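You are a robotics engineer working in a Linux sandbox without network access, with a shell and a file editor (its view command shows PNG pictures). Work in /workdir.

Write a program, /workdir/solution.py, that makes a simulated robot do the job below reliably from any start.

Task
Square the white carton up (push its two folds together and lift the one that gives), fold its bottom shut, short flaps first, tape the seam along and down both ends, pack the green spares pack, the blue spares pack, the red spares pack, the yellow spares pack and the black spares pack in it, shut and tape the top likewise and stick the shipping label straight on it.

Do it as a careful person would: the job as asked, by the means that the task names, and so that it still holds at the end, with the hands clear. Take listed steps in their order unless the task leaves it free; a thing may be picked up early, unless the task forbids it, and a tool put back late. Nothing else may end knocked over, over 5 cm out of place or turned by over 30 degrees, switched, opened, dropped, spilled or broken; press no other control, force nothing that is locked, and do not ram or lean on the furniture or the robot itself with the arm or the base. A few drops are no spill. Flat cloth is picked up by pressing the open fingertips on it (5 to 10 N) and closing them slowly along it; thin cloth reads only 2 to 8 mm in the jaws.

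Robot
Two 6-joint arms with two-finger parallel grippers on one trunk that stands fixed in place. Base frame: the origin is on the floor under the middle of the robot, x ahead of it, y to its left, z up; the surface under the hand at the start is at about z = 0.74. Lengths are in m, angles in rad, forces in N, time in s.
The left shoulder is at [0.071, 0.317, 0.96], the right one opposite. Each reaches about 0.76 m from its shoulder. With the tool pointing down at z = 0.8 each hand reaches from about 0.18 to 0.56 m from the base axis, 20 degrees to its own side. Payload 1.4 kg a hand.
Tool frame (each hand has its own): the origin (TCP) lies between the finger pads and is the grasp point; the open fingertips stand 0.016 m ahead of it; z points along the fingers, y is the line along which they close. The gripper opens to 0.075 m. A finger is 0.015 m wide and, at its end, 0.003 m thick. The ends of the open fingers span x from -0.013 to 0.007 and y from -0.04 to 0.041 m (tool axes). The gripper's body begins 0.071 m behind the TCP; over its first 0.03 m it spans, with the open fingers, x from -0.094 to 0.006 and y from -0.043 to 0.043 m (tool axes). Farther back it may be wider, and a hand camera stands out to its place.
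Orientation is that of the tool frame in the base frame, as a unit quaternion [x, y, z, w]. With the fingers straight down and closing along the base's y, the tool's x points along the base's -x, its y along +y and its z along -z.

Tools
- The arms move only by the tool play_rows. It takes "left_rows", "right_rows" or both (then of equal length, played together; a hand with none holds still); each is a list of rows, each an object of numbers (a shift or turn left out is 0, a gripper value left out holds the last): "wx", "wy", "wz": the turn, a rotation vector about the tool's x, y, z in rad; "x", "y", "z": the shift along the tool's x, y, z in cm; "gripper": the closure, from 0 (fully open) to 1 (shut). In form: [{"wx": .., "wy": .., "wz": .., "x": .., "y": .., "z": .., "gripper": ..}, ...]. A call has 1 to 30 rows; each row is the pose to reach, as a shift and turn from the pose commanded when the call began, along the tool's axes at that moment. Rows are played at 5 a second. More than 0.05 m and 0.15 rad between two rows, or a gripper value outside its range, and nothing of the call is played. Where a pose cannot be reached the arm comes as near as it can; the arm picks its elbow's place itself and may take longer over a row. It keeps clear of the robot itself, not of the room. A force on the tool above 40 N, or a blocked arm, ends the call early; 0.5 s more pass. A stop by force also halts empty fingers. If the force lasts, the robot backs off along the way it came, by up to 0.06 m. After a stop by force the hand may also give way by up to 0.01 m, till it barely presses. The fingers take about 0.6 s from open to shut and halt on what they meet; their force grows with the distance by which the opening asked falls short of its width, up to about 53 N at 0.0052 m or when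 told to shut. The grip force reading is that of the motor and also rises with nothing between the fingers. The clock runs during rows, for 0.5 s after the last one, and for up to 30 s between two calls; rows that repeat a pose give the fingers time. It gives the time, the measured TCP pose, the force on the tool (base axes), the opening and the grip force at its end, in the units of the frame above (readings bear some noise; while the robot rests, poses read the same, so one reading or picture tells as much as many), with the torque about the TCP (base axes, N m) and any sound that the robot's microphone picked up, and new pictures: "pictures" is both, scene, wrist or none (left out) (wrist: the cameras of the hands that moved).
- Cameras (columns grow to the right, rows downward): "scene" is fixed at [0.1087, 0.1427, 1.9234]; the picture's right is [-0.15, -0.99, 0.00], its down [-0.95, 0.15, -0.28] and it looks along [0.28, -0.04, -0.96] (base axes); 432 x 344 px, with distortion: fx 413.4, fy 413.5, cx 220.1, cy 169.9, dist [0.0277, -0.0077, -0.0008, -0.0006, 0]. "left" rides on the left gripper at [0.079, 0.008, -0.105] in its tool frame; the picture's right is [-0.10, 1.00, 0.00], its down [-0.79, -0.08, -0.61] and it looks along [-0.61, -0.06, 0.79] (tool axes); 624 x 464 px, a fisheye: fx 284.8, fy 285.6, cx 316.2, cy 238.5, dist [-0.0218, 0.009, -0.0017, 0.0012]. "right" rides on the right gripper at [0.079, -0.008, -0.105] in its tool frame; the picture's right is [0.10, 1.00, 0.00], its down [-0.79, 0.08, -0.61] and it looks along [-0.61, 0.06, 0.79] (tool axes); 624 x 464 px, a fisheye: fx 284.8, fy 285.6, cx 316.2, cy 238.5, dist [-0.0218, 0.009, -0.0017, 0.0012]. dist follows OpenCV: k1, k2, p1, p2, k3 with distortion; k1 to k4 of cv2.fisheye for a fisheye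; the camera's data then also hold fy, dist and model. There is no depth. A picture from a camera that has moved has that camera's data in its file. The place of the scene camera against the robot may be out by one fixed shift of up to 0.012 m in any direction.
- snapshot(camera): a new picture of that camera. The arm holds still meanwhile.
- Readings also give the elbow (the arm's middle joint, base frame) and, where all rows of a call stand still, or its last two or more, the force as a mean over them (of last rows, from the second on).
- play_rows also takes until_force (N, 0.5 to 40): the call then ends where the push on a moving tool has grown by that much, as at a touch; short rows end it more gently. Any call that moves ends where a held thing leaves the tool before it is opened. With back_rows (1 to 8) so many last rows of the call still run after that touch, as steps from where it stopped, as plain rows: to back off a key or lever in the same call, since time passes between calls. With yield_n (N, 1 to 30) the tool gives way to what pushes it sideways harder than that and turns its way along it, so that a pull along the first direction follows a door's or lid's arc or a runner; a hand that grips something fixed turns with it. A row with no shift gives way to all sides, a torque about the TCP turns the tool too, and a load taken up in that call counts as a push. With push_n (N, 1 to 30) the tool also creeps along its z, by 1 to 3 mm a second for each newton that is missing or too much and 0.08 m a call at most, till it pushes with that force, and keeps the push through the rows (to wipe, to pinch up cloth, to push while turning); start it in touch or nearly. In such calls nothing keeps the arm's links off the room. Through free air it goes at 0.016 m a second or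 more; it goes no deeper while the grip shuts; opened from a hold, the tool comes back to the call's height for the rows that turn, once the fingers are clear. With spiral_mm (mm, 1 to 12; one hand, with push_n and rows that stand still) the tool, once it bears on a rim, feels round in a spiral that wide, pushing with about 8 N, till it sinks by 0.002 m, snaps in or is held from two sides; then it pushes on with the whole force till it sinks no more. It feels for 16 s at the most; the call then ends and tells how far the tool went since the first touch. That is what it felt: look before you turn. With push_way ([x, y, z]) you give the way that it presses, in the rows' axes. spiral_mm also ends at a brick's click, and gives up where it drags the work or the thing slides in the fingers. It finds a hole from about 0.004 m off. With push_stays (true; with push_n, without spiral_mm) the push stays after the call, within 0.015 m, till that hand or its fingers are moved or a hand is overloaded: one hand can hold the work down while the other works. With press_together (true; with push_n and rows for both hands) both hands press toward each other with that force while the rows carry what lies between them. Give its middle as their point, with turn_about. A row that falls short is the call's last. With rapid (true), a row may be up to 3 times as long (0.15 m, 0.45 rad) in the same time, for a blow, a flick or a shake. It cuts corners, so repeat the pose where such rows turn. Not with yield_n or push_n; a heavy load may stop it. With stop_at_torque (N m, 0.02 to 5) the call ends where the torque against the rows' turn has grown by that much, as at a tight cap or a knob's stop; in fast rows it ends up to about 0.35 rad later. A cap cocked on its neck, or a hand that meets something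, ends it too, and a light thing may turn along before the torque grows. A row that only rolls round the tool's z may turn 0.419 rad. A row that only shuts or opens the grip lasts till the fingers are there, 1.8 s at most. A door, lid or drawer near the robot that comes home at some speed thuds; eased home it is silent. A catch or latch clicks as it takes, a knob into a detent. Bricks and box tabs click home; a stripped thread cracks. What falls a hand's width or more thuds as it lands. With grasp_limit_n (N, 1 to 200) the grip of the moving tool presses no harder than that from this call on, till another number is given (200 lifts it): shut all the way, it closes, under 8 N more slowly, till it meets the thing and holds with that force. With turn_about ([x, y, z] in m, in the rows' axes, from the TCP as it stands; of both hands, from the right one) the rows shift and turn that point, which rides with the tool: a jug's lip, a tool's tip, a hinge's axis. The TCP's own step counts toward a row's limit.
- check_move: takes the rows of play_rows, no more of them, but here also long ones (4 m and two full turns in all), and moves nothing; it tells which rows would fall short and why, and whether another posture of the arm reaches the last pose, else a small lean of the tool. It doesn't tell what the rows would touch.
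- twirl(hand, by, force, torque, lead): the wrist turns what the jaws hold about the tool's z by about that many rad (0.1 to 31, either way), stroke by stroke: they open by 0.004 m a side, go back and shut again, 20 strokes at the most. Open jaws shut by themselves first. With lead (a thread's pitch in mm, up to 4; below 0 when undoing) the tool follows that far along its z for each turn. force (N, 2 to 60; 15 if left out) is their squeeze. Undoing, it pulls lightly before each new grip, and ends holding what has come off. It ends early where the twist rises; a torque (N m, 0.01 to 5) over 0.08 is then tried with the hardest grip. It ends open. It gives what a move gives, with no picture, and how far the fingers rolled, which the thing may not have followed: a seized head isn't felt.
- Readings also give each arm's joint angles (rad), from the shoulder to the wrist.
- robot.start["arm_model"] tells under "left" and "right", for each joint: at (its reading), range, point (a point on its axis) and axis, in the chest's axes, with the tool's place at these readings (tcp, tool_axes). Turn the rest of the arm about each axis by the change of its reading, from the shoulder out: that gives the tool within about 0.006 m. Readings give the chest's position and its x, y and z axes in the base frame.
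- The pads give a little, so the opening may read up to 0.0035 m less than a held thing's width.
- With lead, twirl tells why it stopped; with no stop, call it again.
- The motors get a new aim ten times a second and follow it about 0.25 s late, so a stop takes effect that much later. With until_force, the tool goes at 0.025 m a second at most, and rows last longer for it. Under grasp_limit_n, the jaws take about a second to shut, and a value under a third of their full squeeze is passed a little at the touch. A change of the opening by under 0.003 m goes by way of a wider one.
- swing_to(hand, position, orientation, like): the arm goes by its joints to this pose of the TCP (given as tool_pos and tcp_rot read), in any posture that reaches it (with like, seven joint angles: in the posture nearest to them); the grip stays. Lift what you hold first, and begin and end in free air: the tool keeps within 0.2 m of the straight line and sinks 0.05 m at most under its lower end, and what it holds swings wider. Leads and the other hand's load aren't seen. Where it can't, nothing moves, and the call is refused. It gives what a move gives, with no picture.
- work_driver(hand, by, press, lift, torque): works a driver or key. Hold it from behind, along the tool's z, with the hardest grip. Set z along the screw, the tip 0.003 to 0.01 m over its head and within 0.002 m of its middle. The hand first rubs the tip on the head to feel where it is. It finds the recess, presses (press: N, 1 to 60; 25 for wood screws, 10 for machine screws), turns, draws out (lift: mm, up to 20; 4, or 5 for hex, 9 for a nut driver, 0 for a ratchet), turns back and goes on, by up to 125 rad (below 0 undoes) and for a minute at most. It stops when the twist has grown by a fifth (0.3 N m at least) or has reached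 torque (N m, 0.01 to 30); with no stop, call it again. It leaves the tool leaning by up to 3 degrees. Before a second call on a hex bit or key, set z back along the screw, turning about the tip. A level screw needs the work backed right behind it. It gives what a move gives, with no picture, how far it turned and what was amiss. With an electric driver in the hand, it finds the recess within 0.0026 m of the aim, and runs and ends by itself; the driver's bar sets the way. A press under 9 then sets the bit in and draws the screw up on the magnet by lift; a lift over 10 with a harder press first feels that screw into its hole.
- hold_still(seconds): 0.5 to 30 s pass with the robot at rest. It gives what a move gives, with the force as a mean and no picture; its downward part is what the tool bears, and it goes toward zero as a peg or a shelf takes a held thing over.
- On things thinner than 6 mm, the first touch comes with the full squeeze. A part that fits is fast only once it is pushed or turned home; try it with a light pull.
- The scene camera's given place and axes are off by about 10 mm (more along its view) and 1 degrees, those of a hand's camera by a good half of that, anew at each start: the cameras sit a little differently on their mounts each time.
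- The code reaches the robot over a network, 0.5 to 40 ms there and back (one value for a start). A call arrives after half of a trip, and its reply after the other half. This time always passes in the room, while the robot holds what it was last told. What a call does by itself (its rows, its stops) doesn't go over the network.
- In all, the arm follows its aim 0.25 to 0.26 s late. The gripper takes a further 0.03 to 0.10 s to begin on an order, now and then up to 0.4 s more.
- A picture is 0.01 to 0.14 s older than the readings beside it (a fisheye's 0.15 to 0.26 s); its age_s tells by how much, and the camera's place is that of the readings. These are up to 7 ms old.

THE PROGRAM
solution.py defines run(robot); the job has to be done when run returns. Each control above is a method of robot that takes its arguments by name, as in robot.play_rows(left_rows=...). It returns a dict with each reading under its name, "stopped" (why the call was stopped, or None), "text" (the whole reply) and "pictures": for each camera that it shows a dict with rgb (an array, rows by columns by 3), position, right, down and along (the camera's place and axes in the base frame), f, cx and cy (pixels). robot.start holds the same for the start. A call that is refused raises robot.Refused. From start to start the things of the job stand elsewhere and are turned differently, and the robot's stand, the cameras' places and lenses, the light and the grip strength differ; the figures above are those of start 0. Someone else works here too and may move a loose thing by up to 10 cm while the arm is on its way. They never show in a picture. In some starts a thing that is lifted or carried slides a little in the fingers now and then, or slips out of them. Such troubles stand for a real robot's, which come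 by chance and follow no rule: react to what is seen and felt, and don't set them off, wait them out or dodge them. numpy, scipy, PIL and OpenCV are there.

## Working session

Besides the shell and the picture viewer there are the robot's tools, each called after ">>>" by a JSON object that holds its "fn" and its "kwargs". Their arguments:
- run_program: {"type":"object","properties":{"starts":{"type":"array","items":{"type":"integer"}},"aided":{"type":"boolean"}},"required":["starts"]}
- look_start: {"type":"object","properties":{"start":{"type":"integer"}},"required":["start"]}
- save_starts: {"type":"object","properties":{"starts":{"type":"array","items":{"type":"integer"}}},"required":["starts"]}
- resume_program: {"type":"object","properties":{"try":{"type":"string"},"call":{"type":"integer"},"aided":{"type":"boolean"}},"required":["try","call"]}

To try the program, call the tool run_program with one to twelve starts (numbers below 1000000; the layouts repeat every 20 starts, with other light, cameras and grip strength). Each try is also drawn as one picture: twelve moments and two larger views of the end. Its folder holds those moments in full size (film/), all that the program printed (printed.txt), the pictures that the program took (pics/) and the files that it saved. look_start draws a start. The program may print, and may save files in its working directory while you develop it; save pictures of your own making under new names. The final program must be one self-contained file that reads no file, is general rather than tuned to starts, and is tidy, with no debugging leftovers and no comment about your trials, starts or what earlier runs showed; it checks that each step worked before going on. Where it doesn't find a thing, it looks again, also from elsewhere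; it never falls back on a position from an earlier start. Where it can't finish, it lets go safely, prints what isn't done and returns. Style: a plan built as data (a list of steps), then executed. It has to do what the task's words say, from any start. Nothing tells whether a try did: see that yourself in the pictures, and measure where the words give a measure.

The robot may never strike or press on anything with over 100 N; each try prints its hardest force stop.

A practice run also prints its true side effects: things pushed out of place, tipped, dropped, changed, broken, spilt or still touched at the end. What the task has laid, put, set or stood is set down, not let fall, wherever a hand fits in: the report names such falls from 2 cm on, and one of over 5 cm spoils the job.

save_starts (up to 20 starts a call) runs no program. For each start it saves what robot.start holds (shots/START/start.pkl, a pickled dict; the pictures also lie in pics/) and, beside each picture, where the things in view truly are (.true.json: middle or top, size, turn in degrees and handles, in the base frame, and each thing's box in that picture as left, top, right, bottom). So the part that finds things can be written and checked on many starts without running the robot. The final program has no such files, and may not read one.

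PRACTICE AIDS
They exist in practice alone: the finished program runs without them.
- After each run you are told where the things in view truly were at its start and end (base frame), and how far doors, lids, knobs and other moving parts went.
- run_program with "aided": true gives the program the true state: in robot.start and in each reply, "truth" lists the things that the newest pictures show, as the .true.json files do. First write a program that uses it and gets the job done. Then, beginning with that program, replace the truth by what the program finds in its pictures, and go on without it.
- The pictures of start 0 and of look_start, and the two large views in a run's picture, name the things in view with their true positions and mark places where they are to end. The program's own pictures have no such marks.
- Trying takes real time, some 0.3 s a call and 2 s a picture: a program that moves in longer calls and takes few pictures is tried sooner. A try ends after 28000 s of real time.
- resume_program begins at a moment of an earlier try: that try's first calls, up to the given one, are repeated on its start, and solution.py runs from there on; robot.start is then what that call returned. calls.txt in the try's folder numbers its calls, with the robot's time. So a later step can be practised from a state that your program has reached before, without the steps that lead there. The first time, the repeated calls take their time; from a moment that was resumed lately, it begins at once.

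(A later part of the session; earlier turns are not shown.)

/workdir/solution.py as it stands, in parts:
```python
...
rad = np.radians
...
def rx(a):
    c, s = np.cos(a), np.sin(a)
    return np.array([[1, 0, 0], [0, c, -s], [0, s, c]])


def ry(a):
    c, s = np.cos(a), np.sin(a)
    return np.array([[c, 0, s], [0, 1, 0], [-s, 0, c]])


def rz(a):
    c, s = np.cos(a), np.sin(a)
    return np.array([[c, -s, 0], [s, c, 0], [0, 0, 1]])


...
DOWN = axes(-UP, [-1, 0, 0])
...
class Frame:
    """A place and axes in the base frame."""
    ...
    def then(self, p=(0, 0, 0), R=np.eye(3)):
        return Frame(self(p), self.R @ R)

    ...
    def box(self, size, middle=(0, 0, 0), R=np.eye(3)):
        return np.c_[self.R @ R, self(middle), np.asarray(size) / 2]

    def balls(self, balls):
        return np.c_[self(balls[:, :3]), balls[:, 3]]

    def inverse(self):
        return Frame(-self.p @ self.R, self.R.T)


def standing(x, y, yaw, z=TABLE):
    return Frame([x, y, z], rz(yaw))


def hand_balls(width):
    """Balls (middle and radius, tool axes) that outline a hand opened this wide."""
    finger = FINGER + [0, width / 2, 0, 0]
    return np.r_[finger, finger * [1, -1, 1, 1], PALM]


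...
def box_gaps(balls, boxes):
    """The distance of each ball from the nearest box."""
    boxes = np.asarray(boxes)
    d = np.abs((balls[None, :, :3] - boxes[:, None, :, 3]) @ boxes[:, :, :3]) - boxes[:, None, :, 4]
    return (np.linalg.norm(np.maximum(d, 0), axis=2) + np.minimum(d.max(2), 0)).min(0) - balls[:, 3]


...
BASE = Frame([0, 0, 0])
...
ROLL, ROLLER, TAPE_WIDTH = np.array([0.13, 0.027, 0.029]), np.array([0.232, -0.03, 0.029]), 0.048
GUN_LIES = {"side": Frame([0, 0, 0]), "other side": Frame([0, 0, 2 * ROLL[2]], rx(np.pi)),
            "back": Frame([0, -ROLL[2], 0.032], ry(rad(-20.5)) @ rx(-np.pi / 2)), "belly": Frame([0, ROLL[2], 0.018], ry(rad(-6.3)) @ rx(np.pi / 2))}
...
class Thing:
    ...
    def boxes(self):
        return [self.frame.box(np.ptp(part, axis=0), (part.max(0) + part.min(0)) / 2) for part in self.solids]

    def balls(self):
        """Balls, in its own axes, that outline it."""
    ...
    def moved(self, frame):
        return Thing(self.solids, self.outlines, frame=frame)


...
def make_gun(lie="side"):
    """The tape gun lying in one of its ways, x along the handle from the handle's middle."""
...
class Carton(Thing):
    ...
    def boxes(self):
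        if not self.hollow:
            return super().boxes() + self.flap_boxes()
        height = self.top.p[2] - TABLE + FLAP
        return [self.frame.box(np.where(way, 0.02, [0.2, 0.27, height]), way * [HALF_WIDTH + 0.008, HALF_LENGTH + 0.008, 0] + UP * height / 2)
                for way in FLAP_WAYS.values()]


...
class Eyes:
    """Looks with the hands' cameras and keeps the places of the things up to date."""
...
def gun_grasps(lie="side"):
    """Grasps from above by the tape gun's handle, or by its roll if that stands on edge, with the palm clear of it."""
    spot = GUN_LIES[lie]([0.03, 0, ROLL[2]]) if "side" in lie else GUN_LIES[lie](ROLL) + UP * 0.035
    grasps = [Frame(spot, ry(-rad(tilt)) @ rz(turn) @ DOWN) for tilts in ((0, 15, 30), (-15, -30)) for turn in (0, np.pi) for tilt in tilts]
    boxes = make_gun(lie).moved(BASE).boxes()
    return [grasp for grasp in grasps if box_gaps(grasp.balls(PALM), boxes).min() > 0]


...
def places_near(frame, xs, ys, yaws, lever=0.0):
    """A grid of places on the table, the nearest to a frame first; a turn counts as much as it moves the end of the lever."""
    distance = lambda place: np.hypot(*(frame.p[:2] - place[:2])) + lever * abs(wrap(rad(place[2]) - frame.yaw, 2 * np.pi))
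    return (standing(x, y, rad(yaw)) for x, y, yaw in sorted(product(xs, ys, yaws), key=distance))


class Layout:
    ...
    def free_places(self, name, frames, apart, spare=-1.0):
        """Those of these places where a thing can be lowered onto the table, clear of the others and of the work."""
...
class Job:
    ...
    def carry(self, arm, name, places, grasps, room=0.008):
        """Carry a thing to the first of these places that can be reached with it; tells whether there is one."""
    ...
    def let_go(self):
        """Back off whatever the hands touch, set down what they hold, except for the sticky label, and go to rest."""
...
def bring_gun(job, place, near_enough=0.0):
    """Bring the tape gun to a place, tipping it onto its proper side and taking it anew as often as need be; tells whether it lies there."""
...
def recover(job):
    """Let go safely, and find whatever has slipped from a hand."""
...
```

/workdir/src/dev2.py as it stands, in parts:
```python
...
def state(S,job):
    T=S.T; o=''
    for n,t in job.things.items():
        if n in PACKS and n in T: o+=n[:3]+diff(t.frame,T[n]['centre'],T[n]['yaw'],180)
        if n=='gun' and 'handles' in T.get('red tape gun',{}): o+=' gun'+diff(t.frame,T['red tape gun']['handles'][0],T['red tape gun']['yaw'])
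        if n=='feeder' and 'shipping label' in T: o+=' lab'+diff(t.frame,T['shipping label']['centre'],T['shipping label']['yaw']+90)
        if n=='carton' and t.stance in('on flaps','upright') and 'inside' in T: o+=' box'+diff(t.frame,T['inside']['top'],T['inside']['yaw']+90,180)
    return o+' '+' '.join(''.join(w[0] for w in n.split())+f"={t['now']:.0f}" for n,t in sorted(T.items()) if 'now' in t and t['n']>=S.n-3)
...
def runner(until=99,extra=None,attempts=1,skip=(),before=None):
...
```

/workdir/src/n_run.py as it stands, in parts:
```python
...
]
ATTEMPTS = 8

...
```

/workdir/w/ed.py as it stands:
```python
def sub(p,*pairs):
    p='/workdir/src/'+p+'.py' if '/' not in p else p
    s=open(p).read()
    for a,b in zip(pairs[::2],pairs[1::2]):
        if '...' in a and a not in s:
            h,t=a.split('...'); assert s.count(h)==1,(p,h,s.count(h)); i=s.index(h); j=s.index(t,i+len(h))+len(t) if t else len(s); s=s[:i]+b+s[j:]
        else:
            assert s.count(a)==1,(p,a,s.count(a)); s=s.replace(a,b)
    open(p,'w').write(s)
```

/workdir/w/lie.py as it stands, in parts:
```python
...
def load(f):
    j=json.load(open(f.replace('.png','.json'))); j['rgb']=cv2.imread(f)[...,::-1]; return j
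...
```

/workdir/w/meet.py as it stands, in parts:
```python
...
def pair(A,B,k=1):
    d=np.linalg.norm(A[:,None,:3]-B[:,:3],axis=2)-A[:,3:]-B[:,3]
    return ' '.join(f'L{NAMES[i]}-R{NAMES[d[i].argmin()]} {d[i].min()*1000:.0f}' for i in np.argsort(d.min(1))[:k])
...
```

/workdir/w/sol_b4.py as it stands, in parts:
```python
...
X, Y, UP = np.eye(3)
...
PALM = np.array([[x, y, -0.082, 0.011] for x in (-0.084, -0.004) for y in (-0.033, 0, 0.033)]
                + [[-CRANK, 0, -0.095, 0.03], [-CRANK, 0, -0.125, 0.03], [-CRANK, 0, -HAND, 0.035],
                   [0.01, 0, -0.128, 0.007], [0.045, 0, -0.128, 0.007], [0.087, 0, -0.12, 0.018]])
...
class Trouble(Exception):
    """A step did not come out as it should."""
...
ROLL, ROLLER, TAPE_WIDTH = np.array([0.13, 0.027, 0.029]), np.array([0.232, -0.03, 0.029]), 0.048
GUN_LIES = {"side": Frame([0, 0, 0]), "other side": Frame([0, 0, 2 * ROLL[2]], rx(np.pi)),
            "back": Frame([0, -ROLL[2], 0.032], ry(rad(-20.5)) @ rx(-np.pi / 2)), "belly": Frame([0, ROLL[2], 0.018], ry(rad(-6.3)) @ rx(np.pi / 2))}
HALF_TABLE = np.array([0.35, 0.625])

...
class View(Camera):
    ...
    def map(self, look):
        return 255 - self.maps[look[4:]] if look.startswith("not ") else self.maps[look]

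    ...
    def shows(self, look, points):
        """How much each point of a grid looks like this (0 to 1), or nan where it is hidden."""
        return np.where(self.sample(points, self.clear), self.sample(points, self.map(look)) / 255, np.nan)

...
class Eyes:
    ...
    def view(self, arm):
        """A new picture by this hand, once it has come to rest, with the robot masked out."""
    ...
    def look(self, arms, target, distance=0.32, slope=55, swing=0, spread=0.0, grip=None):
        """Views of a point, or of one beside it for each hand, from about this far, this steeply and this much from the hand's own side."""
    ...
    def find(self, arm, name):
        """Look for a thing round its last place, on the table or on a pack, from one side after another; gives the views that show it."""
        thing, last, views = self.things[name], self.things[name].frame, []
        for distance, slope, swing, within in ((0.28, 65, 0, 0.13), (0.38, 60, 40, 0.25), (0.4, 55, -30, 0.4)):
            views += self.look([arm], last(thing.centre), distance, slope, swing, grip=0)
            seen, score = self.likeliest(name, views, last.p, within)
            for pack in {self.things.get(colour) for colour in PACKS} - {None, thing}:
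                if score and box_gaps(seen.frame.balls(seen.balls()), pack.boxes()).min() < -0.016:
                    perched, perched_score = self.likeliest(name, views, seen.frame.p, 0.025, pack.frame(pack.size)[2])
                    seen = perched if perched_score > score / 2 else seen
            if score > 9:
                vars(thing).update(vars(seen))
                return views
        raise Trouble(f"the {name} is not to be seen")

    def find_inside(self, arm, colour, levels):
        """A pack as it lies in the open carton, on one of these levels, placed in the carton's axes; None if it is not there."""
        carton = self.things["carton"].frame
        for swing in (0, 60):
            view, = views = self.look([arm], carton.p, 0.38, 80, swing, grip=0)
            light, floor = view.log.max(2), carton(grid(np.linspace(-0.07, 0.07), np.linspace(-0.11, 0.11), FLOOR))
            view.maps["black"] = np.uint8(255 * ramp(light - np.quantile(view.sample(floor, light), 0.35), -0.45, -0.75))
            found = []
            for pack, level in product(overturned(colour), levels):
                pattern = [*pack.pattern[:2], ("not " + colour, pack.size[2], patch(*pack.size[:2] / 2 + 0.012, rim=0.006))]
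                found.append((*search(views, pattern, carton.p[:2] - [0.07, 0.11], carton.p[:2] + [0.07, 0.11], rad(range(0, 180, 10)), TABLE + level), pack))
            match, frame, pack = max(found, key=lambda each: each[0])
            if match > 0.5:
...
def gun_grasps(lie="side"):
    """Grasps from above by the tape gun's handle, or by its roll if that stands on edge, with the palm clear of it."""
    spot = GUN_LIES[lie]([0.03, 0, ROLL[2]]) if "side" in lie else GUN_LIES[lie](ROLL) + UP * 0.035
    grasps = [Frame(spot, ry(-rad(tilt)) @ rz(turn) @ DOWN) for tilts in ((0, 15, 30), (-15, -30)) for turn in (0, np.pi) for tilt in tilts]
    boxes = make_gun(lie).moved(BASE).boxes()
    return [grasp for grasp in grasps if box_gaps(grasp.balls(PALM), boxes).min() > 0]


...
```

View /workdir/w/a.png

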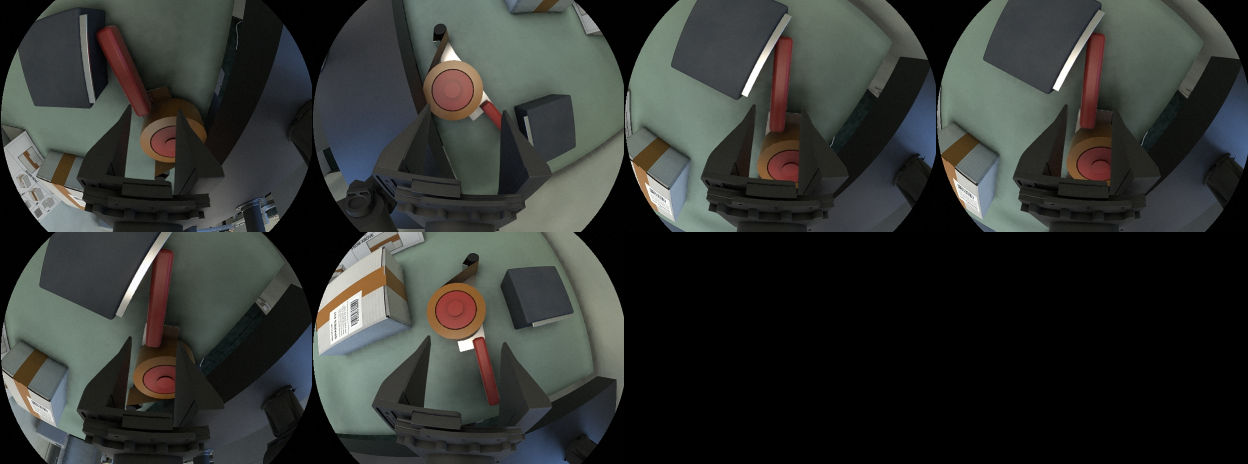

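```bash
cd /workdir/w; cat > gg.py <<'E'
import sys; sys.path.insert(0,'/workdir/src')
from n_run import *
H=hand_balls(0.047); H=np.r_[H,(H[[2,4,6,12,14,16]]+H[[4,6,9,14,16,19]])/2]
for lie in ('side','other side'):
    F=GUN_LIES[lie]; boxes=make_gun(lie).moved(BASE).boxes(); plate=F.box((0.1,0.055,0.003),(0.1,0.015,0.0015))
    for x in (0.03,0.01):
        print(lie,x,[(t,int(turn),round(1000*box_gaps(Frame(F([x,0,ROLL[2]]),ry(-rad(t))@rz(turn)@DOWN).balls(H),boxes[1:]+[plate]).min()),round(1000*box_gaps(Frame(F([x,0,ROLL[2]]),ry(-rad(t))@rz(turn)@DOWN).balls(hand_balls(.047)),boxes[1:]+[plate]).min())) for turn in (0,np.pi) for t in (0,15,30,-15,-30)])
    print(len(gun_grasps(lie)))
E
python gg.py; grep -n "gun_grasps" ../src/*.py | cut -c1-170; cat dry2.py; cat ../runs/109_start106/solution.py | head -5; python - <<'E'
import pickle,sys,glob
sys.path.insert(0,'/workdir/src')
from n_run import *
for f in ['115_start120','115_start126','115_start121','115_start124']:
    print(f,[(m[1][:22],m[3]) for m in pickle.load(open(f'/workdir/runs/{f}/job.pkl','rb'))][7:10])
E
```

```text
side 0.03 [(0, 0, -1, 8), (15, 0, 13, 16), (30, 0, 17, 17), (-15, 0, -9, -8), (-30, 0, -30, -30), (0, 3, 19, 19), (15, 3, 17, 17), (30, 3, 17, 17), (-15, 3, 22, 22), (-30, 3, 14, 14)]
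side 0.01 [(0, 0, 12, 12), (15, 0, 30, 30), (30, 0, 31, 31), (-15, 0, -5, -3), (-30, 0, -29, -29), (0, 3, 37, 37), (15, 3, 34, 34), (30, 3, 32, 32), (-15, 3, 40, 40), (-30, 3, 14, 14)]
9
other side 0.03 [(0, 0, -3, 2), (15, 0, -5, -5), (30, 0, 1, 1), (-15, 0, -9, -8), (-30, 0, -30, -30), (0, 3, 14, 14), (15, 3, 19, 19), (30, 3, 24, 24), (-15, 3, 8, 8), (-30, 3, 0, 0)]
other side 0.01 [(0, 0, -3, 5), (15, 0, 9, 9), (30, 0, 18, 18), (-15, 0, -6, -6), (-30, 0, -29, -29), (0, 3, 33, 33), (15, 3, 39, 39), (30, 3, 44, 44), (-15, 3, 25, 25), (-30, 3, 13, 13)]
9
../src/h_poses.py:62:def gun_grasps(lie="side"):
../src/k_table.py:63:    grasps, toward = (pack_grasps(thing, FAR_TILTS), arm_base(arm.hand)) if name in PACKS else (gun_grasps(thing.lie), [0.4, 0.18 * arm.side, 0])
../src/k_table.py:111:        if gun.lie == "side" and job.carry(job.right, "gun", [place], gun_grasps()):
../src/k_table.py:119:            if job.carry(arm, "gun", job.layout.free_places("gun", stages, 0.025), gun_grasps(gun.lie), room):
../src/k_table.py:141:        if job.carry(arm, "gun", (frame for frame in job.layout.free_places("gun", places, apart, spare) if handy(frame, room)), gun_grasps()):
"""dry run of the whole plan on surveyed layouts: dry2.py [-v] layouts..."""
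import sys; sys.path[:0]=['/workdir/src','/workdir/w']
import os; os.environ['OMP_NUM_THREADS']=os.environ['OPENBLAS_NUM_THREADS']='1'
from dev2 import *
class Echo:
    class Refused(Exception): pass
    def __init__(s,start): s.start=start; s.r=dict(start); s.n=0
    def play_rows(s,**kw):
        for h in SIDE:
            for w in kw.get(h+'_rows',[]):
                rows=kw[h+'_rows']
                if 'gripper' in w:
                    t=[f.f_locals['thing'].width for f,_ in traceback.walk_stack(sys._getframe()) if f.f_code.co_name=='take']
                    s.r[h+'_gripper_width']=max(opening(w['gripper']),t[0] if t else .0003 if 'label' in where() else .002)
        s.r['clock']+=len(rows)/5+.5; s.n+=1; return dict(s.r,stopped=None,heard='rip, snap')
    def swing_to(s,**k): return dict(s.r,stopped=None)
    def hold_still(s,seconds): s.r["clock"]+=seconds; return dict(s.r,stopped=None)
def read(a,r):
    if not hasattr(a,'aim'): return read0(a,r)
    a.q=a.aim; a.width=r[a.hand+'_gripper_width']
read0=Arm.read; Arm.read=read
Eyes.view=lambda e,a:None; Eyes.spot=lambda *a,**k:20; g_eyes.overturned=lambda n:[]; Eyes.misfit=lambda *a:0; Eyes.match_carton=lambda e,v,c,s:(99+(c.slant=={2:2,25:25}.get(e.things['carton'].slant,90)),c)
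for n,v in(('taped',1),('label_slant',0),('roller_offset',0)): setattr(Eyes,n,lambda *a,v=v,**k:v)
play0=Rig.play
def play(g,paths,**k):
    P=J.planner
    for a,path in paths.items():
        hard=TRUNK+[b for n,t in J.things.items() if n!='carton' and not(where().split(':')[0] in('take','put','draw_near','peel_label','stow') and np.linalg.norm(t.frame.p[:2]-path[-1].p[:2])<.07+.1*('draw' in where() or 'label' in where())) for b in t.boxes()]
        for i,G in list(enumerate(path))[::-2]:
            o=g.other(a); B=P.posed(a,G); C=Carton(J.carton.frame,J.carton.stance,shut=90) if 'carton' in J.things else None
            for kind,v,lim in(('m',a.margin(G),.04),('hit',box_gaps(B[2:],hard).min(),.008),('arms',ball_gaps(B,P.posed(o,paths[o][i] if o in paths else None)).min(),.006),('box',box_gaps(np.delete(B[:PALM_END],FINGERS,0)[2:],J.carton.boxes()).min() if where().split(':')[0] not in('tip_over','squeeze','stow','shift','unclamp','fold_short_flaps') else 1,.004),('table',(np.delete(B[:PALM_END],FINGERS,0)@[0,0,1,-1]).min()-TABLE,.008)):
                k_=(where(),a.hand[0]*(kind!='arms'),kind)
                if v<low.get(k_,lim): low[k_]=round(float(v),3)
    play0(g,paths,**k)
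Rig.play=play
def setup(i):
    global J,low
    L=pickle.load(open('/workdir/w/layouts.pkl','rb'))[i]; E=Echo(pickle.load(open(f'/workdir/shots/{i}/start.pkl','rb'))); J=Job(E); low={}
    for n,p in L.items(): J.things[n]=t=Carton(None) if n=='carton' else make_pack(n) if n in PACKS else globals()['make_'+n](); t.frame=standing(*p)
    J.gun_home=J.things['gun'].frame
    return J,E
def draw(J):
    im=np.full((450,750,3),255,np.uint8); px=lambda p:np.int32(np.c_[(.8-p[:,1])*500,(.95-p[:,0])*500])
    for b,c in zip(J.layout.reserved,px(J.layout.reserved)): cv2.circle(im,c.tolist(),int(b[3]*500),(230,230,230),-1)
    cv2.polylines(im,[cv2.convexHull(px(J.things['table'].frame(block([*2*HALF_TABLE,0]))))],1,(0,150,0))
    col={'green':(0,160,0),'blue':(255,0,0),'red':(0,0,255),'yellow':(0,200,200),'gun':(0,100,255)}
    for n,t in J.things.items():
        for f,w in((t.frame,2),(J.first[n],1)):
            for s in (Carton(None) if n=='carton' and w==1 else t).solids: cv2.polylines(im,[cv2.convexHull(px(f(s)))],1,col.get(n,(0,0,0)),w)
    return im
def one(i):
    J,E=setup(i); o=f'{i}:'; t0=time.time(); J.first={n:t.frame for n,t in J.things.items()}; what='stations'; im=None
    try:
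        J.rest(*J.arms); J.layout.choose_stations(); J.layout.choose_station('label',{'gun':J.things['gun']},[label_knack(J.things['feeder'])])
        for k,(what,action,*args) in list(enumerate(PLAN))[2:]:
            t=time.time(); c=E.r['clock']; action(J,*args)
            if '-v' in sys.argv or time.time()-t>15: o+=f' [{k} {time.time()-t:.0f}s sim {E.r["clock"]-c:.0f}]'
            if action is make_room: im=draw(J); G=J.things['gun']; o+=' '.join(f'{n[0]}({c.frame.p[0]*100:.0f},{c.frame.p[1]*100:.0f},{np.degrees(c.frame.yaw):.0f})' for n,c in [*J.layout.stations.items(),('G',G)])+' spare %.3f'%J.layout.spare(G)
        o+=' DONE'
    except Exception as e: o+=f'\n   FAIL {what}: {e!r} '+str([f'{f.name}:{f.lineno}' for f in traceback.extract_tb(sys.exc_info()[2])][1:5])
    cv2.imwrite(f'/tmp/lay{i:02d}.png',draw(J) if im is None else im)
    return o+f' sim {E.r["clock"]:.0f} calls {E.n} cpu {time.time()-t0:.0f}\n   '+'; '.join(f'{" ".join(k)} {v}' for k,v in low.items() if v<(.02 if k[2]=='m' else .004) and 'fold_long_flap:2' not in k[0]+k[2][:0] or k[2]=='m' and v<.02)
if __name__=='__main__':
    from multiprocessing import Pool
    ids=[int(a) for a in sys.argv[1:] if a[0]!='-'] or sorted(pickle.load(open('/workdir/w/layouts.pkl','rb')))
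    for r in Pool(2).imap(one,ids): print(r,flush=True)
import sys; sys.path.insert(0,'/workdir/src')
from dev2 import *
DROPS=[(0.24,-0.04,-16),(-0.19,-0.03,10),(0.26,0.0,-40),(-0.2,0.03,20)]
def before(S,job):
    left,right=job.arms
115_start120 [('fold the short bottom ', 199), ('fold the long bottom f', 228), ('tape the bottom', 270)]
115_start126 [('fold the short bottom ', 209), ('fold the long bottom f', 237), ('tape the bottom', 279)]
115_start121 [('fold the short bottom ', 207), ('fold the long bottom f', 236), ('tape the bottom', 278)]
115_start124 [('fold the short bottom ', 213), ('fold the long bottom f', 241), ('tape the bottom', 282)]
```

```bash
cd /workdir/w; python - <<'E'
import sys; sys.path.insert(0,'/workdir/src')
from n_run import *
for lie in GUN_LIES: print(lie,[(round(g.p[0],3),round(np.degrees(np.arcsin(g.R[0,2]))),int(g.R[1,1]<0)) for g in gun_grasps(lie)])
E
python - <<'E'
from ed import *
sub('h_poses','''    """Grasps from above by the tape gun's handle, or by its roll if that stands on edge, with the palm clear of it."""
    spot = GUN_LIES[lie]([0.03, 0, ROLL[2]]) if "side" in lie else GUN_LIES[lie](ROLL) + UP * 0.035
    grasps = [Frame(spot, ry(-rad(tilt)) @ rz(turn) @ DOWN) for tilts in ((0, 15, 30), (-15, -30)) for turn in (0, np.pi) for tilt in tilts]
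    boxes = make_gun(lie).moved(BASE).boxes()
    return [grasp for grasp in grasps if box_gaps(grasp.balls(PALM), boxes).min() > 0]
''','''    """Grasps from above by the tape gun's handle, or by its roll if that stands on edge, with the open hand clear of it."""
    gun, frame, grasps = make_gun(lie), GUN_LIES[lie], []
    spots = frame([[x, 0, ROLL[2]] for x in (0.03, 0.01)]) if "side" in lie else [frame(ROLL) + UP * 0.035]
    hand, boxes = hand_balls(gun.width + 0.024), [*gun.moved(BASE).boxes(), frame.box(*GUN_PLATE)]
    for turn, tilt in (*product((0, np.pi), (0, 15, 30)), *product((0, np.pi), (-15, -30))):
        ways = [Frame(spot, ry(-rad(tilt)) @ rz(turn) @ DOWN) for spot in spots]
        grasps += [grasp for grasp in ways if box_gaps(grasp.balls(hand), boxes).min() > 0.006][:1]
    return grasps
''')
sub('e_world','GUN_LIES = {"side"','GUN_PLATE = (0.1, 0.055, 0.003), (0.1, 0.015, 0.0015)\nGUN_LIES = {"side"')
sub('g_eyes','''            if score > 9:
                vars(thing).update(vars(seen))
                return views
        raise Trouble(f"the {name} is not to be seen")
''','''            if score > 9:
                vars(thing).update(vars(seen))
                if name == "gun" and thing.lie in ON_EDGE:
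                    vars(thing).update(vars(self.gun_on_edge(arm, views)))
                return views
        raise Trouble(f"the {name} is not to be seen")

    def gun_on_edge(self, arm, views):
        """The tape gun on its back or on its belly: views from both sides tell by whether its roller is up or down."""
        last, found = self.things["gun"].frame, []
        beside = [self.look([arm], last(ROLLER * X), 0.34, 50, swing, grip=0)[0] for swing in (50, -40)]
        for gun in map(make_gun, ON_EDGE):
            if self.spot(gun, views + beside, last.p[:2] - 0.06, last.p[:2] + 0.06, yaws=np.degrees(last.yaw) + np.arange(-12, 13, 4)):
                _, height, roller = gun.pattern[-1]
                found.append((np.nanmean([view.shows("tape", gun.frame(roller + UP * height)[None]) for view in views + beside]), gun))
        return max(found, key=lambda pair: pair[0], default=(0, self.things["gun"]))[1]
''')
sub('e_world','HALF_TABLE = np.array([0.35, 0.625])','ON_EDGE = ("back", "belly")\nHALF_TABLE = np.array([0.35, 0.625])')
sub('n_run','ATTEMPTS = 8','ATTEMPTS = 12')
E
python - <<'E'
import sys; sys.path.insert(0,'/workdir/src')
from n_run import *
for lie in GUN_LIES: print(lie,[(round(g.p[0],3),round(np.degrees(np.arcsin(g.R[0,2]))),int(g.R[1,1]<0)) for g in gun_grasps(lie)])
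E
grep -n "def choose" -B16 -A10 ../src/f_plan.py; grep -n "def free_places" -A12 ../src/i_layout.py; grep -n "def places_near" -A8 ../src/*.py;  grep -n "def on_table" -A6 ../src/i_layout.py
```

```text
side [(np.float64(0.03), 0, 0), (np.float64(0.03), 15, 0), (np.float64(0.03), 30, 0), (np.float64(0.03), 0, 1), (np.float64(0.03), 15, 1), (np.float64(0.03), 30, 1), (np.float64(0.03), -15, 0), (np.float64(0.03), -15, 1), (np.float64(0.03), -30, 1)]
other side [(np.float64(0.03), 0, 0), (np.float64(0.03), 15, 0), (np.float64(0.03), 30, 0), (np.float64(0.03), 0, 1), (np.float64(0.03), 15, 1), (np.float64(0.03), 30, 1), (np.float64(0.03), -15, 0), (np.float64(0.03), -15, 1), (np.float64(0.03), -30, 1)]
back [(np.float64(0.131), 0, 0), (np.float64(0.131), 15, 0), (np.float64(0.131), 30, 0), (np.float64(0.131), 0, 1), (np.float64(0.131), 15, 1), (np.float64(0.131), 30, 1), (np.float64(0.131), -15, 1), (np.float64(0.131), -30, 1)]
belly [(np.float64(0.126), 0, 0), (np.float64(0.126), 15, 0), (np.float64(0.126), 30, 0), (np.float64(0.126), 0, 1), (np.float64(0.126), 15, 1), (np.float64(0.126), 30, 1), (np.float64(0.126), -15, 0), (np.float64(0.126), -30, 0), (np.float64(0.126), -15, 1), (np.float64(0.126), -30, 1)]
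side [(np.float64(0.03), 0, 0), (np.float64(0.03), 15, 0), (np.float64(0.03), 30, 0), (np.float64(0.03), 0, 1), (np.float64(0.03), 15, 1), (np.float64(0.03), 30, 1), (np.float64(0.03), -15, 1), (np.float64(0.03), -30, 1)]
other side [(np.float64(0.01), 15, 0), (np.float64(0.01), 30, 0), (np.float64(0.03), 0, 1), (np.float64(0.03), 15, 1), (np.float64(0.03), 30, 1), (np.float64(0.03), -15, 1), (np.float64(0.01), -30, 1)]
back [(np.float64(0.131), 15, 0), (np.float64(0.131), 30, 0), (np.float64(0.131), 0, 1), (np.float64(0.131), 15, 1), (np.float64(0.131), 30, 1), (np.float64(0.131), -15, 1)]
belly [(np.float64(0.126), 0, 0), (np.float64(0.126), 15, 0), (np.float64(0.126), 30, 0), (np.float64(0.126), 0, 1), (np.float64(0.126), 15, 1), (np.float64(0.126), 30, 1), (np.float64(0.126), -15, 0), (np.float64(0.126), -30, 0), (np.float64(0.126), -15, 1), (np.float64(0.126), -30, 1)]
60-            least = min(least, gap(q, arm.strain(q, goal) if goal.push.any() else 0.0))
61-            if least <= beat:
62-                break
63-        return least
64-
65-    def best(self, arm, options, goals_for, beat=-1.0, enough=ROOMY, **scene):
66-        """The room left by the option whose goals leave the most, and that option; earlier ones are preferred."""
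67-        gap, choice = self.gauge(arm, **scene), None
68-        for option in options:
69-            room = self.rate(arm, goals_for(*option), gap, beat + 0.001)
70-            if room > beat + 0.001:
71-                beat, choice = room, option
72-                if room >= enough - 0.001:
73-                    break
74-        return beat, choice
75-
76:    def choose(self, arm, what, options, goals_for, **scene):
77-        room, choice = self.best(arm, options, goals_for, TIGHT, **scene)
78-        if choice is None:
79-            raise Trouble(f"the {arm.hand} hand has no room to {what}")
80-        return choice
81-
82-    def over_table(self, arm, q):
83-        """How far a carried thing is inside the part of the table on which it would stay if it fell."""
84-        if not arm.load:
85-            return ROOMY
86-        spot = self.things["table"].frame.local(Frame(*arm.pose(q))(arm.load[1]))
167:    def free_places(self, name, frames, apart, spare=-1.0):
168-        """Those of these places where a thing can be lowered onto the table, clear of the others and of the work."""
169-        thing = self.things[name]
170-        others, balls = [box for other in self.things if other != name for box in self.things[other].boxes()], thing.balls()
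171-        balls = np.r_[balls, Frame(UP * 0.035).balls(balls)]
172-        for frame in frames:
173-            if self.on_table(thing, frame) and box_gaps(frame.balls(balls), others).min() > apart and self.spare(thing.moved(frame)) > spare:
174-                yield frame
../src/i_layout.py:94:def places_near(frame, xs, ys, yaws, lever=0.0):
../src/i_layout.py-95-    """A grid of places on the table, the nearest to a frame first; a turn counts as much as it moves the end of the lever."""
../src/i_layout.py-96-    distance = lambda place: np.hypot(*(frame.p[:2] - place[:2])) + lever * abs(wrap(rad(place[2]) - frame.yaw, 2 * np.pi))
../src/i_layout.py-97-    return (standing(x, y, rad(yaw)) for x, y, yaw in sorted(product(xs, ys, yaws), key=distance))
../src/i_layout.py-98-
../src/i_layout.py-99-
../src/i_layout.py-100-class Layout:
../src/i_layout.py-101-    """Chooses where and in what style the work is done, and keeps the room for it free."""
../src/i_layout.py-102-
164:    def on_table(self, thing, frame):
165-        return np.all(np.abs(self.things["table"].frame.local(frame(np.vstack(thing.solids[-3:])))[:, :2]) < HALF_TABLE - 0.02)
166-
167-    def free_places(self, name, frames, apart, spare=-1.0):
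168-        """Those of these places where a thing can be lowered onto the table, clear of the others and of the work."""
169-        thing = self.things[name]
170-        others, balls = [box for other in self.things if other != name for box in self.things[other].boxes()], thing.balls()
```

```bash
cd /workdir/w; cat > exp_lie.py <<'E'
import sys; sys.path.insert(0,'/workdir/src')
from dev2 import *
def lean_to(lie,on,angle):
    edge, upright, lying = -Y * np.sign(angle) * ROLL[2], GUN_LIES[on], GUN_LIES[lie].inverse()
    return Frame(edge, rx(rad(angle))).then(upright.p - edge, upright.R).then(lying.p, lying.R)
def before(S,job):
    left,right=job.arms; gun=job.things['gun']
    def tell(w):
        t=S.T['red tape gun']; g=job.things.get('gun')
        print(S.n,w,t['yaw'],t.get('tilt'),t['handles'][0],'|',g and (g.lie,g.frame.p[:2].round(3),round(np.degrees(g.frame.yaw))))
    f0,e0=Eyes.find,Eyes.gun_on_edge
    def find(e,a,n):
        try: return f0(e,a,n)
        finally: tell('found '+a.hand)
    def edge(e,a,v):
        print('  first',gun.lie,end=' '); n0=np.nanmean
        def nm(x): print(n0(x,axis=(1,2)).round(2),end=' '); return n0(x)
        np.nanmean=nm
        try: return e0(e,a,v)
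        finally: np.nanmean=n0; print()
    Eyes.find,Eyes.gun_on_edge=find,edge
    job.let_go()
    def put(on,angle,at):
        L=lean_to(gun.lie,on,angle)
        stages=[f.then(L.p,L.R) for f in places_near(standing(at[0],at[1],rad(at[2])),np.arange(0.2,0.66,0.03),np.arange(-0.5,0.6,0.03),range(0,360,20),0.1)]
        ok=job.carry(right,'gun',job.layout.free_places('gun',stages,0.025),gun_grasps(gun.lie)); print('PUT',on,angle,ok); job.eyes.find(right,'gun')
    for seq in ([('back',18,(.4,-.35,-100))],[('belly',-18,(.35,-.3,60))],[('back',18,(.3,-.3,20)),('back',-60,(.3,-.35,-20))],[('belly',-18,(.4,-.3,-100))]):
        try:
            for s in seq: put(*s)
        except Trouble as e: print('PT',S.n,e); recover(job)
        for k in range(5):
            try:
                if bring_gun(job,job.gun_place): break
            except Trouble as e: print('T',S.n,e); recover(job)
        else: return
        tell('done')
run=runner(until=0,before=before)
E
cp exp_lie.py ../solution.py
```

```text
(no output)
```

>>> {"fn": "resume_program", "kwargs": {"try": "120_start149", "call": 154, "aided": true}}

```text
start 149: the program ran to its end; ended at 454 s after 60 calls; force stops 0; side effects: none; picture: runs/126_start149/film.png
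truly, at the start (base frame, m): spares pack middle [0.358, 0.436, 0.76], turned 116.0 degrees; white carton inside top [0.294, 0.23, 0.828], turned -93.0 degrees; spares pack middle [0.623, 0.438, 0.756], turned 4.0 degrees; spares pack middle [0.527, 0.545, 0.753], turned 138.0 degrees; spares pack middle [0.331, 0.624, 0.755], turned 76.0 degrees; spares pack middle [0.528, 0.251, 0.752], turned 32.0 degrees; shipping label middle [0.465, -0.347, 0.815], turned -70.0 degrees; white carton back bottom flap middle [0.236, 0.063, 0.752], turned to 0.0 degrees (shut 90.0, open 0.0); white carton left bottom flap middle [0.25, 0.268, 0.749], turned to 0.0 degrees (shut 90.0, open 0.0); white carton back wall middle [0.33, 0.059, 0.752], turned to 178.0 degrees (shut 90.0, open 0.0); white carton front bottom flap middle [0.245, 0.233, 0.742], turned to 0.0 degrees (shut 90.0, open 0.0); white carton left wall middle [0.34, 0.263, 0.749], turned to 2.0 degrees (shut 90.0, open 0.0); white carton back top flap middle [0.424, 0.054, 0.752], turned to 0.0 degrees (shut 90.0, open 0.0); white carton left top flap middle [0.43, 0.259, 0.749], turned to 0.0 degrees (shut 90.0, open 0.0); white carton front top flap middle [0.432, 0.224, 0.742], turned to 0.0 degrees (shut 90.0, open 0.0); red tape gun middle [0.413, -0.156, 0.769], turned 2.0 degrees
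truly, at the end (base frame, m): spares pack middle [0.381, 0.526, 0.76], turned 120.0 degrees; white carton inside top [0.396, 0.04, 0.828], turned -92.0 degrees; spares pack middle [0.623, 0.438, 0.756], turned 4.0 degrees; spares pack middle [0.527, 0.545, 0.753], turned 138.0 degrees; spares pack middle [0.331, 0.624, 0.755], turned 76.0 degrees; spares pack middle [0.555, 0.323, 0.752], turned 90.0 degrees; shipping label middle [0.465, -0.347, 0.815], turned -70.0 degrees; white carton left bottom flap middle [0.356, 0.168, 0.829], turned to 0.0 degrees (shut 90.0, open 0.0); red tape gun middle [0.397, 0.385, 0.769], turned -28.0 degrees; white carton left wall middle [0.446, 0.164, 0.829], turned to 92.3 degrees (shut 90.0, open 0.0); white carton back bottom flap middle [0.347, 0.05, 0.915], turned to 0.0 degrees (shut 90.0, open 0.0); label feeder middle [0.49, -0.338, 0.777], turned -70.0 degrees; white carton right bottom flap middle [0.346, -0.076, 0.828], turned to -0.0 degrees (shut 90.0, open 0.0); white carton back wall middle [0.441, 0.046, 0.915], turned to 87.7 degrees (shut 90.0, open 0.0); white carton right wall middle [0.435, -0.08, 0.829], turned to 92.3 degrees (shut 90.0, open 0.0); white carton left top flap middle [0.536, 0.16, 0.829], turned to 0.0 degrees (shut 90.0, open 0.0)
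truly, parts that move: white carton back bottom flap turns from 90 (shut) to 0 (open) degrees: 0 at the start, 0 to 0 on the way, 0 at the end; white carton left bottom flap turns from 90 (shut) to 0 (open) degrees: 0 at the start, 0 to 0 on the way, 0 at the end; white carton back wall turns from 90 (shut) to 0 (open) degrees: 178 at the start, 45 to 178 on the way, 87.7 at the end; white carton front bottom flap turns from 90 (shut) to 0 (open) degrees: 0 at the start, 0 to 0.6 on the way, 0.5 at the end; white carton left wall turns from 90 (shut) to 0 (open) degrees: 2 at the start, 2 to 135 on the way, 92.3 at the end; white carton back top flap turns from 90 (shut) to 0 (open) degrees: 0 at the start, 0 to 0 on the way, 0 at the end; white carton left top flap turns from 90 (shut) to 0 (open) degrees: 0 at the start, 0 to 0 on the way, 0 at the end; white carton front top flap turns from 90 (shut) to 0 (open) degrees: 0 at the start, 0 to 0 on the way, 0 at the end
PUT back 18 False
159 found right -90.0 0 [0.279, -0.18, 0.769] | ('side', array([ 0.278, -0.182]), -89)
159 done -90.0 0 [0.279, -0.18, 0.769] | ('side', array([ 0.278, -0.182]), -89)
PT 170 the move was stopped: the arm would meet the robot's body
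T 177 the move was stopped: the arm would meet the robot's body
T 184 the move was stopped: the arm would meet the robot's body
T 192 the move was stopped: the arm would meet the robot's body
T 200 the move was stopped: the arm would meet the robot's body
T 207 the move was stopped: the arm would meet the robot's body
t 454.2 real 119
```

```bash
cd /workdir; cp w/sol_b4.py solution.py
```

```text
(no output)
```

```bash
cd /workdir; cut -c1-190 runs/126_start149/trace.txt | sed -n 1,45p; sed -n 155,180p runs/126_start149/calls.txt | cut -c1-60 | tr '\n' ';'; sed -n 95,205p src/b_rig.py
```

```text
#156 t=297 rest:37 L e[ 0 -2 -1] F[ 0  0 -2] w0.0 m0.17 R e[0 2 0] F[-1  1 -1] w20.6 m0.16  
#157 t=302  R e[-1 -1 -1] F[-1  1  1] w74.8 m0.42  
   search 0.76 red
   fit [28.] 1
   search 0.73 red
   fit [26.] 1
   search 0.49 red
   fit [7.] 1
   search 0.49 red
   fit [5.] 1
#160 t=308 take:75 R e[-2 -4 -2] F[0 1 2] w46.6 m0.60  
   search 0.72 red
   fit [35.] 1
#163 t=311 take:78 R e[-4  0  0] F[0 0 1] w46.6 m0.46  
#164 t=312 take:80 R e[-2  0 -1] F[3 0 2] w21.8 m0.46  
#165 t=313 take:84 R e[-1  0  0] F[-1  0 -7] w21.8 m0.51  
#167 t=332 put:100 R e[0 1 3] F[-3 -7  2] w21.8 m0.48  
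#168 t=334 put:102 R e[1 2 8] F[-3 -9  0] w21.8 m0.19  
#169 t=335 put:105 R e[2 2 7] F[-2 -5  3] w46.6 m0.19  
  #170 right hand out of reach, approached as far as the arm can row 4 (row 4: the arm would meet the robot's body; short by 0.019 m and 0.0 rad)
#170 t=336 put:106 R e[0 0 0] F[ 2  5 -4] w46.8 m0.47  
#171 t=337 let_go:139 R e[0 0 1] F[ 1  2 -2] w54.8 m0.47  
#172 t=339 let_go:140 R e[1 0 5] F[ 2  6 -2] w54.8 m0.47  
#173 t=346 rest:37 R e[ 0 -2 -6] F[ 2 -1  1] w54.8 m0.16  
#175 t=348 rest:37 L e[0 0 0] F[0 0 1] w0.0 m0.17  
  #177 right hand out of reach, approached as far as the arm can row 3 (row 3: the arm would meet the robot's body; short by 0.006 m and 0.0 rad)
#177 t=358 take:75 R e[0 0 0] F[-1 -3  3] w46.8 m0.48  
#179 t=360 let_go:139 R e[-1  1  0] F[-3 -4  4] w54.8 m0.48  
#180 t=361 let_go:140 R e[-1  1 -1] F[ 1  4 -4] w54.8 m0.48  
#181 t=367 rest:37 R e[3 0 1] F[3 0 1] w54.8 m0.16  
#183 t=369 rest:37 L e[1 1 0] F[-1 -2 -1] w0.0 m0.17  
  #184 right hand out of reach, approached as far as the arm can row 30 (row 30: the arm would meet the robot's body; short by 0.006 m and 0.0 rad)
#184 t=377 take:75 R e[0 0 0] F[0 0 2] w54.8 m0.48  
#186 t=379 let_go:139 R e[ 0 -1 -1] F[-1 -2  1] w62.8 m0.48  
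#187 t=380 let_go:140 R e[ 0  0 -1] F[ 1  5 -3] w62.8 m0.48  
#188 t=387 rest:37 R e[ 3 -1 -1] F[1 0 0] w62.8 m0.16  
#190 t=388 rest:37 L e[0 0 0] F[2 1 2] w0.0 m0.17  
  #192 right hand out of reach, approached as far as the arm can row 2 (row 2: the arm would meet the robot's body; short by 0.005 m and 0.0 rad)
#192 t=399 take:75 R e[0 0 0] F[-2 -3  3] w62.8 m0.48  
#194 t=401 let_go:139 R e[-1  1  2] F[-1 -2  1] w70.8 m0.48  
#195 t=402 let_go:140 R e[-2  1 -1] F[ 1  4 -3] w70.8 m0.48  
#196 t=410 rest:37 R e[-1  0  1] F[0 0 1] w70.8 m0.16  
#198 t=411 rest:37 L e[0 0 0] F[-1 -1  0] w0.0 m0.17  
  #200 right hand out of reach, approached as far as the arm can row 7 (row 7: the arm would meet the robot's body; short by 0.006 m and 0.0 rad)
#200 t=424 take:75 R e[0 0 0] F[-1 -4  3] w46.8 m0.47  
155 296.2 s play_rows;156 297.3 s play_rows;157 302.1 s play_rows;158 303.1 s hold_still;159 303.1 s snapshot;160 308.2 s play_rows;161 309.2 s hold_still;162 309.2 s snapshot;163 311.0 s play_rows;164 312.1 s play_rows;165 313.4 s play_rows;166 328.6 s play_rows;167 331.7 s play_rows;168 333.7 s play_rows;169 334.9 s play_rows;170 336.3 s play_rows;171 337.4 s play_rows;172 338.8 s play_rows;173 346.0 s play_rows;174 346.8 s swing_to;175 347.5 s play_rows;176 356.1 s play_rows;177 357.7 s play_rows;178 358.5 s swing_to;179 359.6 s play_rows;180 360.9 s play_rows;        self.aim = q
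        P, R = arm_points(self.hand, np.clip(q + self.strain(q, goal) + self.drag, Q_LOW - 0.01, Q_HIGH + 0.01))
        return P[4], R


def subdivided(start, steps):
    """These steps (a pose for each arm), with more in between where one is too long for a row."""
    rows = []
    for before, now in zip([start] + steps, steps):
        n = int(1 + max(max(np.linalg.norm(now[arm].p - before[arm].p) / 0.049, np.linalg.norm(rotvec(before[arm].R.T @ now[arm].R)) / 0.147) for arm in now))
        rows += [{arm: before[arm].toward(now[arm], (i + 1) / n) for arm in now} for i in range(n)]
    return rows


class Rig:
    """Both arms, moved by goals in the base frame."""

    def __init__(self, robot):
        self.robot, self.last, self.settled = robot, robot.start, True
        self.left, self.right = self.arms = [Arm(hand, robot.start) for hand in SIDE]

    def other(self, arm):
        return self.right if arm is self.left else self.left

    def note(self, reply):
        """Take in a reply; gives the row at which card merely slid out from between the fingers, which is no trouble."""
        self.last, self.settled = reply, False
        why = reply["stopped"] or "".join(re.findall(r"the arm would meet [^;]*", reply["text"])[:1])
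        for arm in self.arms:
            arm.read(reply)
            short = f"{arm.hand} hand out of reach" in reply["text"]
            arm.astray |= bool(why) or short
            arm.refused += [arm.q] * (short and "body" in why)
        slip = re.search(r"(\d*) \((\w+) hand\): the held thing left", why)
        if slip and not getattr(self, slip[2]).load:
            return max(int(slip[1] or 1), 1)
        if why:
            for arm in self.arms:
                arm.told, arm.aim, arm.goal = None, arm.q, Goal(*arm.pose())
            raise Trouble("the move was stopped: " + why)

    def regain(self, arms):
        """Rows start from the pose last commanded: where that is not known, command the one last told outright, or else the present one."""
        for arm in self.arms[::-1] * 4:
            if arm.astray and (arm.told or arm in arms):
                poses = [arm.told] * bool(arm.told) + [(arm.reading[0] + UP * 0.002, arm.reading[1])]
                arm.told, arm.astray = arm.reading, False
                for p, R in poses:
                    with suppress(self.robot.Refused):
                        self.note(self.robot.swing_to(hand=arm.hand, position=p.tolist(), orientation=Rot.from_matrix(R).as_quat().tolist()))
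                        arm.told = p, R
                        break

    def between(self, arm, a, b, share, by_joints):
        goal = a.toward(b, share)
        if by_joints and share < 1:
            qa, qb = arm.motors(a)[0], arm.motors(b)[0]
            p, R = arm.pose(qa + share * (qb - qa))
            goal = Goal(p + R @ goal.point, R, goal.point, goal.push, goal.grip)
        return goal

    def move(self, goals, speed=0.15, spin=0.65, by_joints=False, rest=0, **options):
        """Take each arm through its goals, all arms in step."""
        goals = {arm: [arm.goal] + (g if isinstance(g, list) else [g]) for arm, g in goals.items()}
        paths = {arm: [] for arm in goals}
        for k in range(1, max(map(len, goals.values()))):
            legs = {arm: (g[min(k - 1, len(g) - 1)], g[min(k, len(g) - 1)]) for arm, g in goals.items()}
            seconds = 0.2
            for arm, leg in legs.items():
                probe = [self.between(arm, *leg, share, by_joints) for share in np.linspace(0, 1, 7 if by_joints else 2)]
                for a, b in zip(probe, probe[1:]):
                    seconds = max(seconds, (len(probe) - 1) * max(np.linalg.norm(b.p - a.p) / speed, np.linalg.norm(rotvec(a.R.T @ b.R)) / spin))
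            n = int(np.ceil(5 * seconds - 1e-6))
            for arm, leg in legs.items():
                paths[arm] += [self.between(arm, *leg, (i + 1) / n, by_joints) for i in range(n)]
        self.play({arm: path + path[-1:] * rest for arm, path in paths.items()}, **options)

    def play(self, paths, **options):
        """Play goals as rows."""
        self.regain(paths)
        steps = [{arm: Goal(*arm.order(goal), grip=goal.grip) for arm, goal in zip(paths, goals)} for goals in zip(*paths.values())]
        steps = subdivided({arm: Goal(*arm.told) for arm in paths}, steps)
        while steps:
            rows = {arm.hand + "_rows": [] for arm in paths}
            count = 0
            for step in steps[:30]:
                turns = {arm: rotvec(arm.told[1].T @ step[arm].R) for arm in paths}
                if max(map(np.linalg.norm, turns.values())) > 2.6:
                    break
                count += 1
                for arm, goal in step.items():
                    values = [*(100 * arm.told[1].T @ (goal.p - arm.told[0])), *turns[arm]] + [goal.grip] * (goal.grip is not None)
                    rows[arm.hand + "_rows"].append(dict(zip(("x", "y", "z", "wx", "wy", "wz", "gripper"), map(float, values))))
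            count = self.note(self.robot.play_rows(**rows, **options)) or count
            for arm, goal in steps[count - 1].items():
                arm.told = goal.p, goal.R
            self.regain(paths)
            steps = subdivided({arm: Goal(*arm.told) for arm in paths}, steps[count:])
        for arm, path in paths.items():
            arm.goal = path[-1].but()

    def wait(self, seconds):
        self.note(self.robot.hold_still(seconds=seconds))
        self.settled = True

    def settle(self):
        if not self.settled:
            self.wait(0.5)

    def grip(self, closure, *arms, **options):
        self.play({arm: [arm.goal.but(grip=closure)] for arm in arms}, **options)
```

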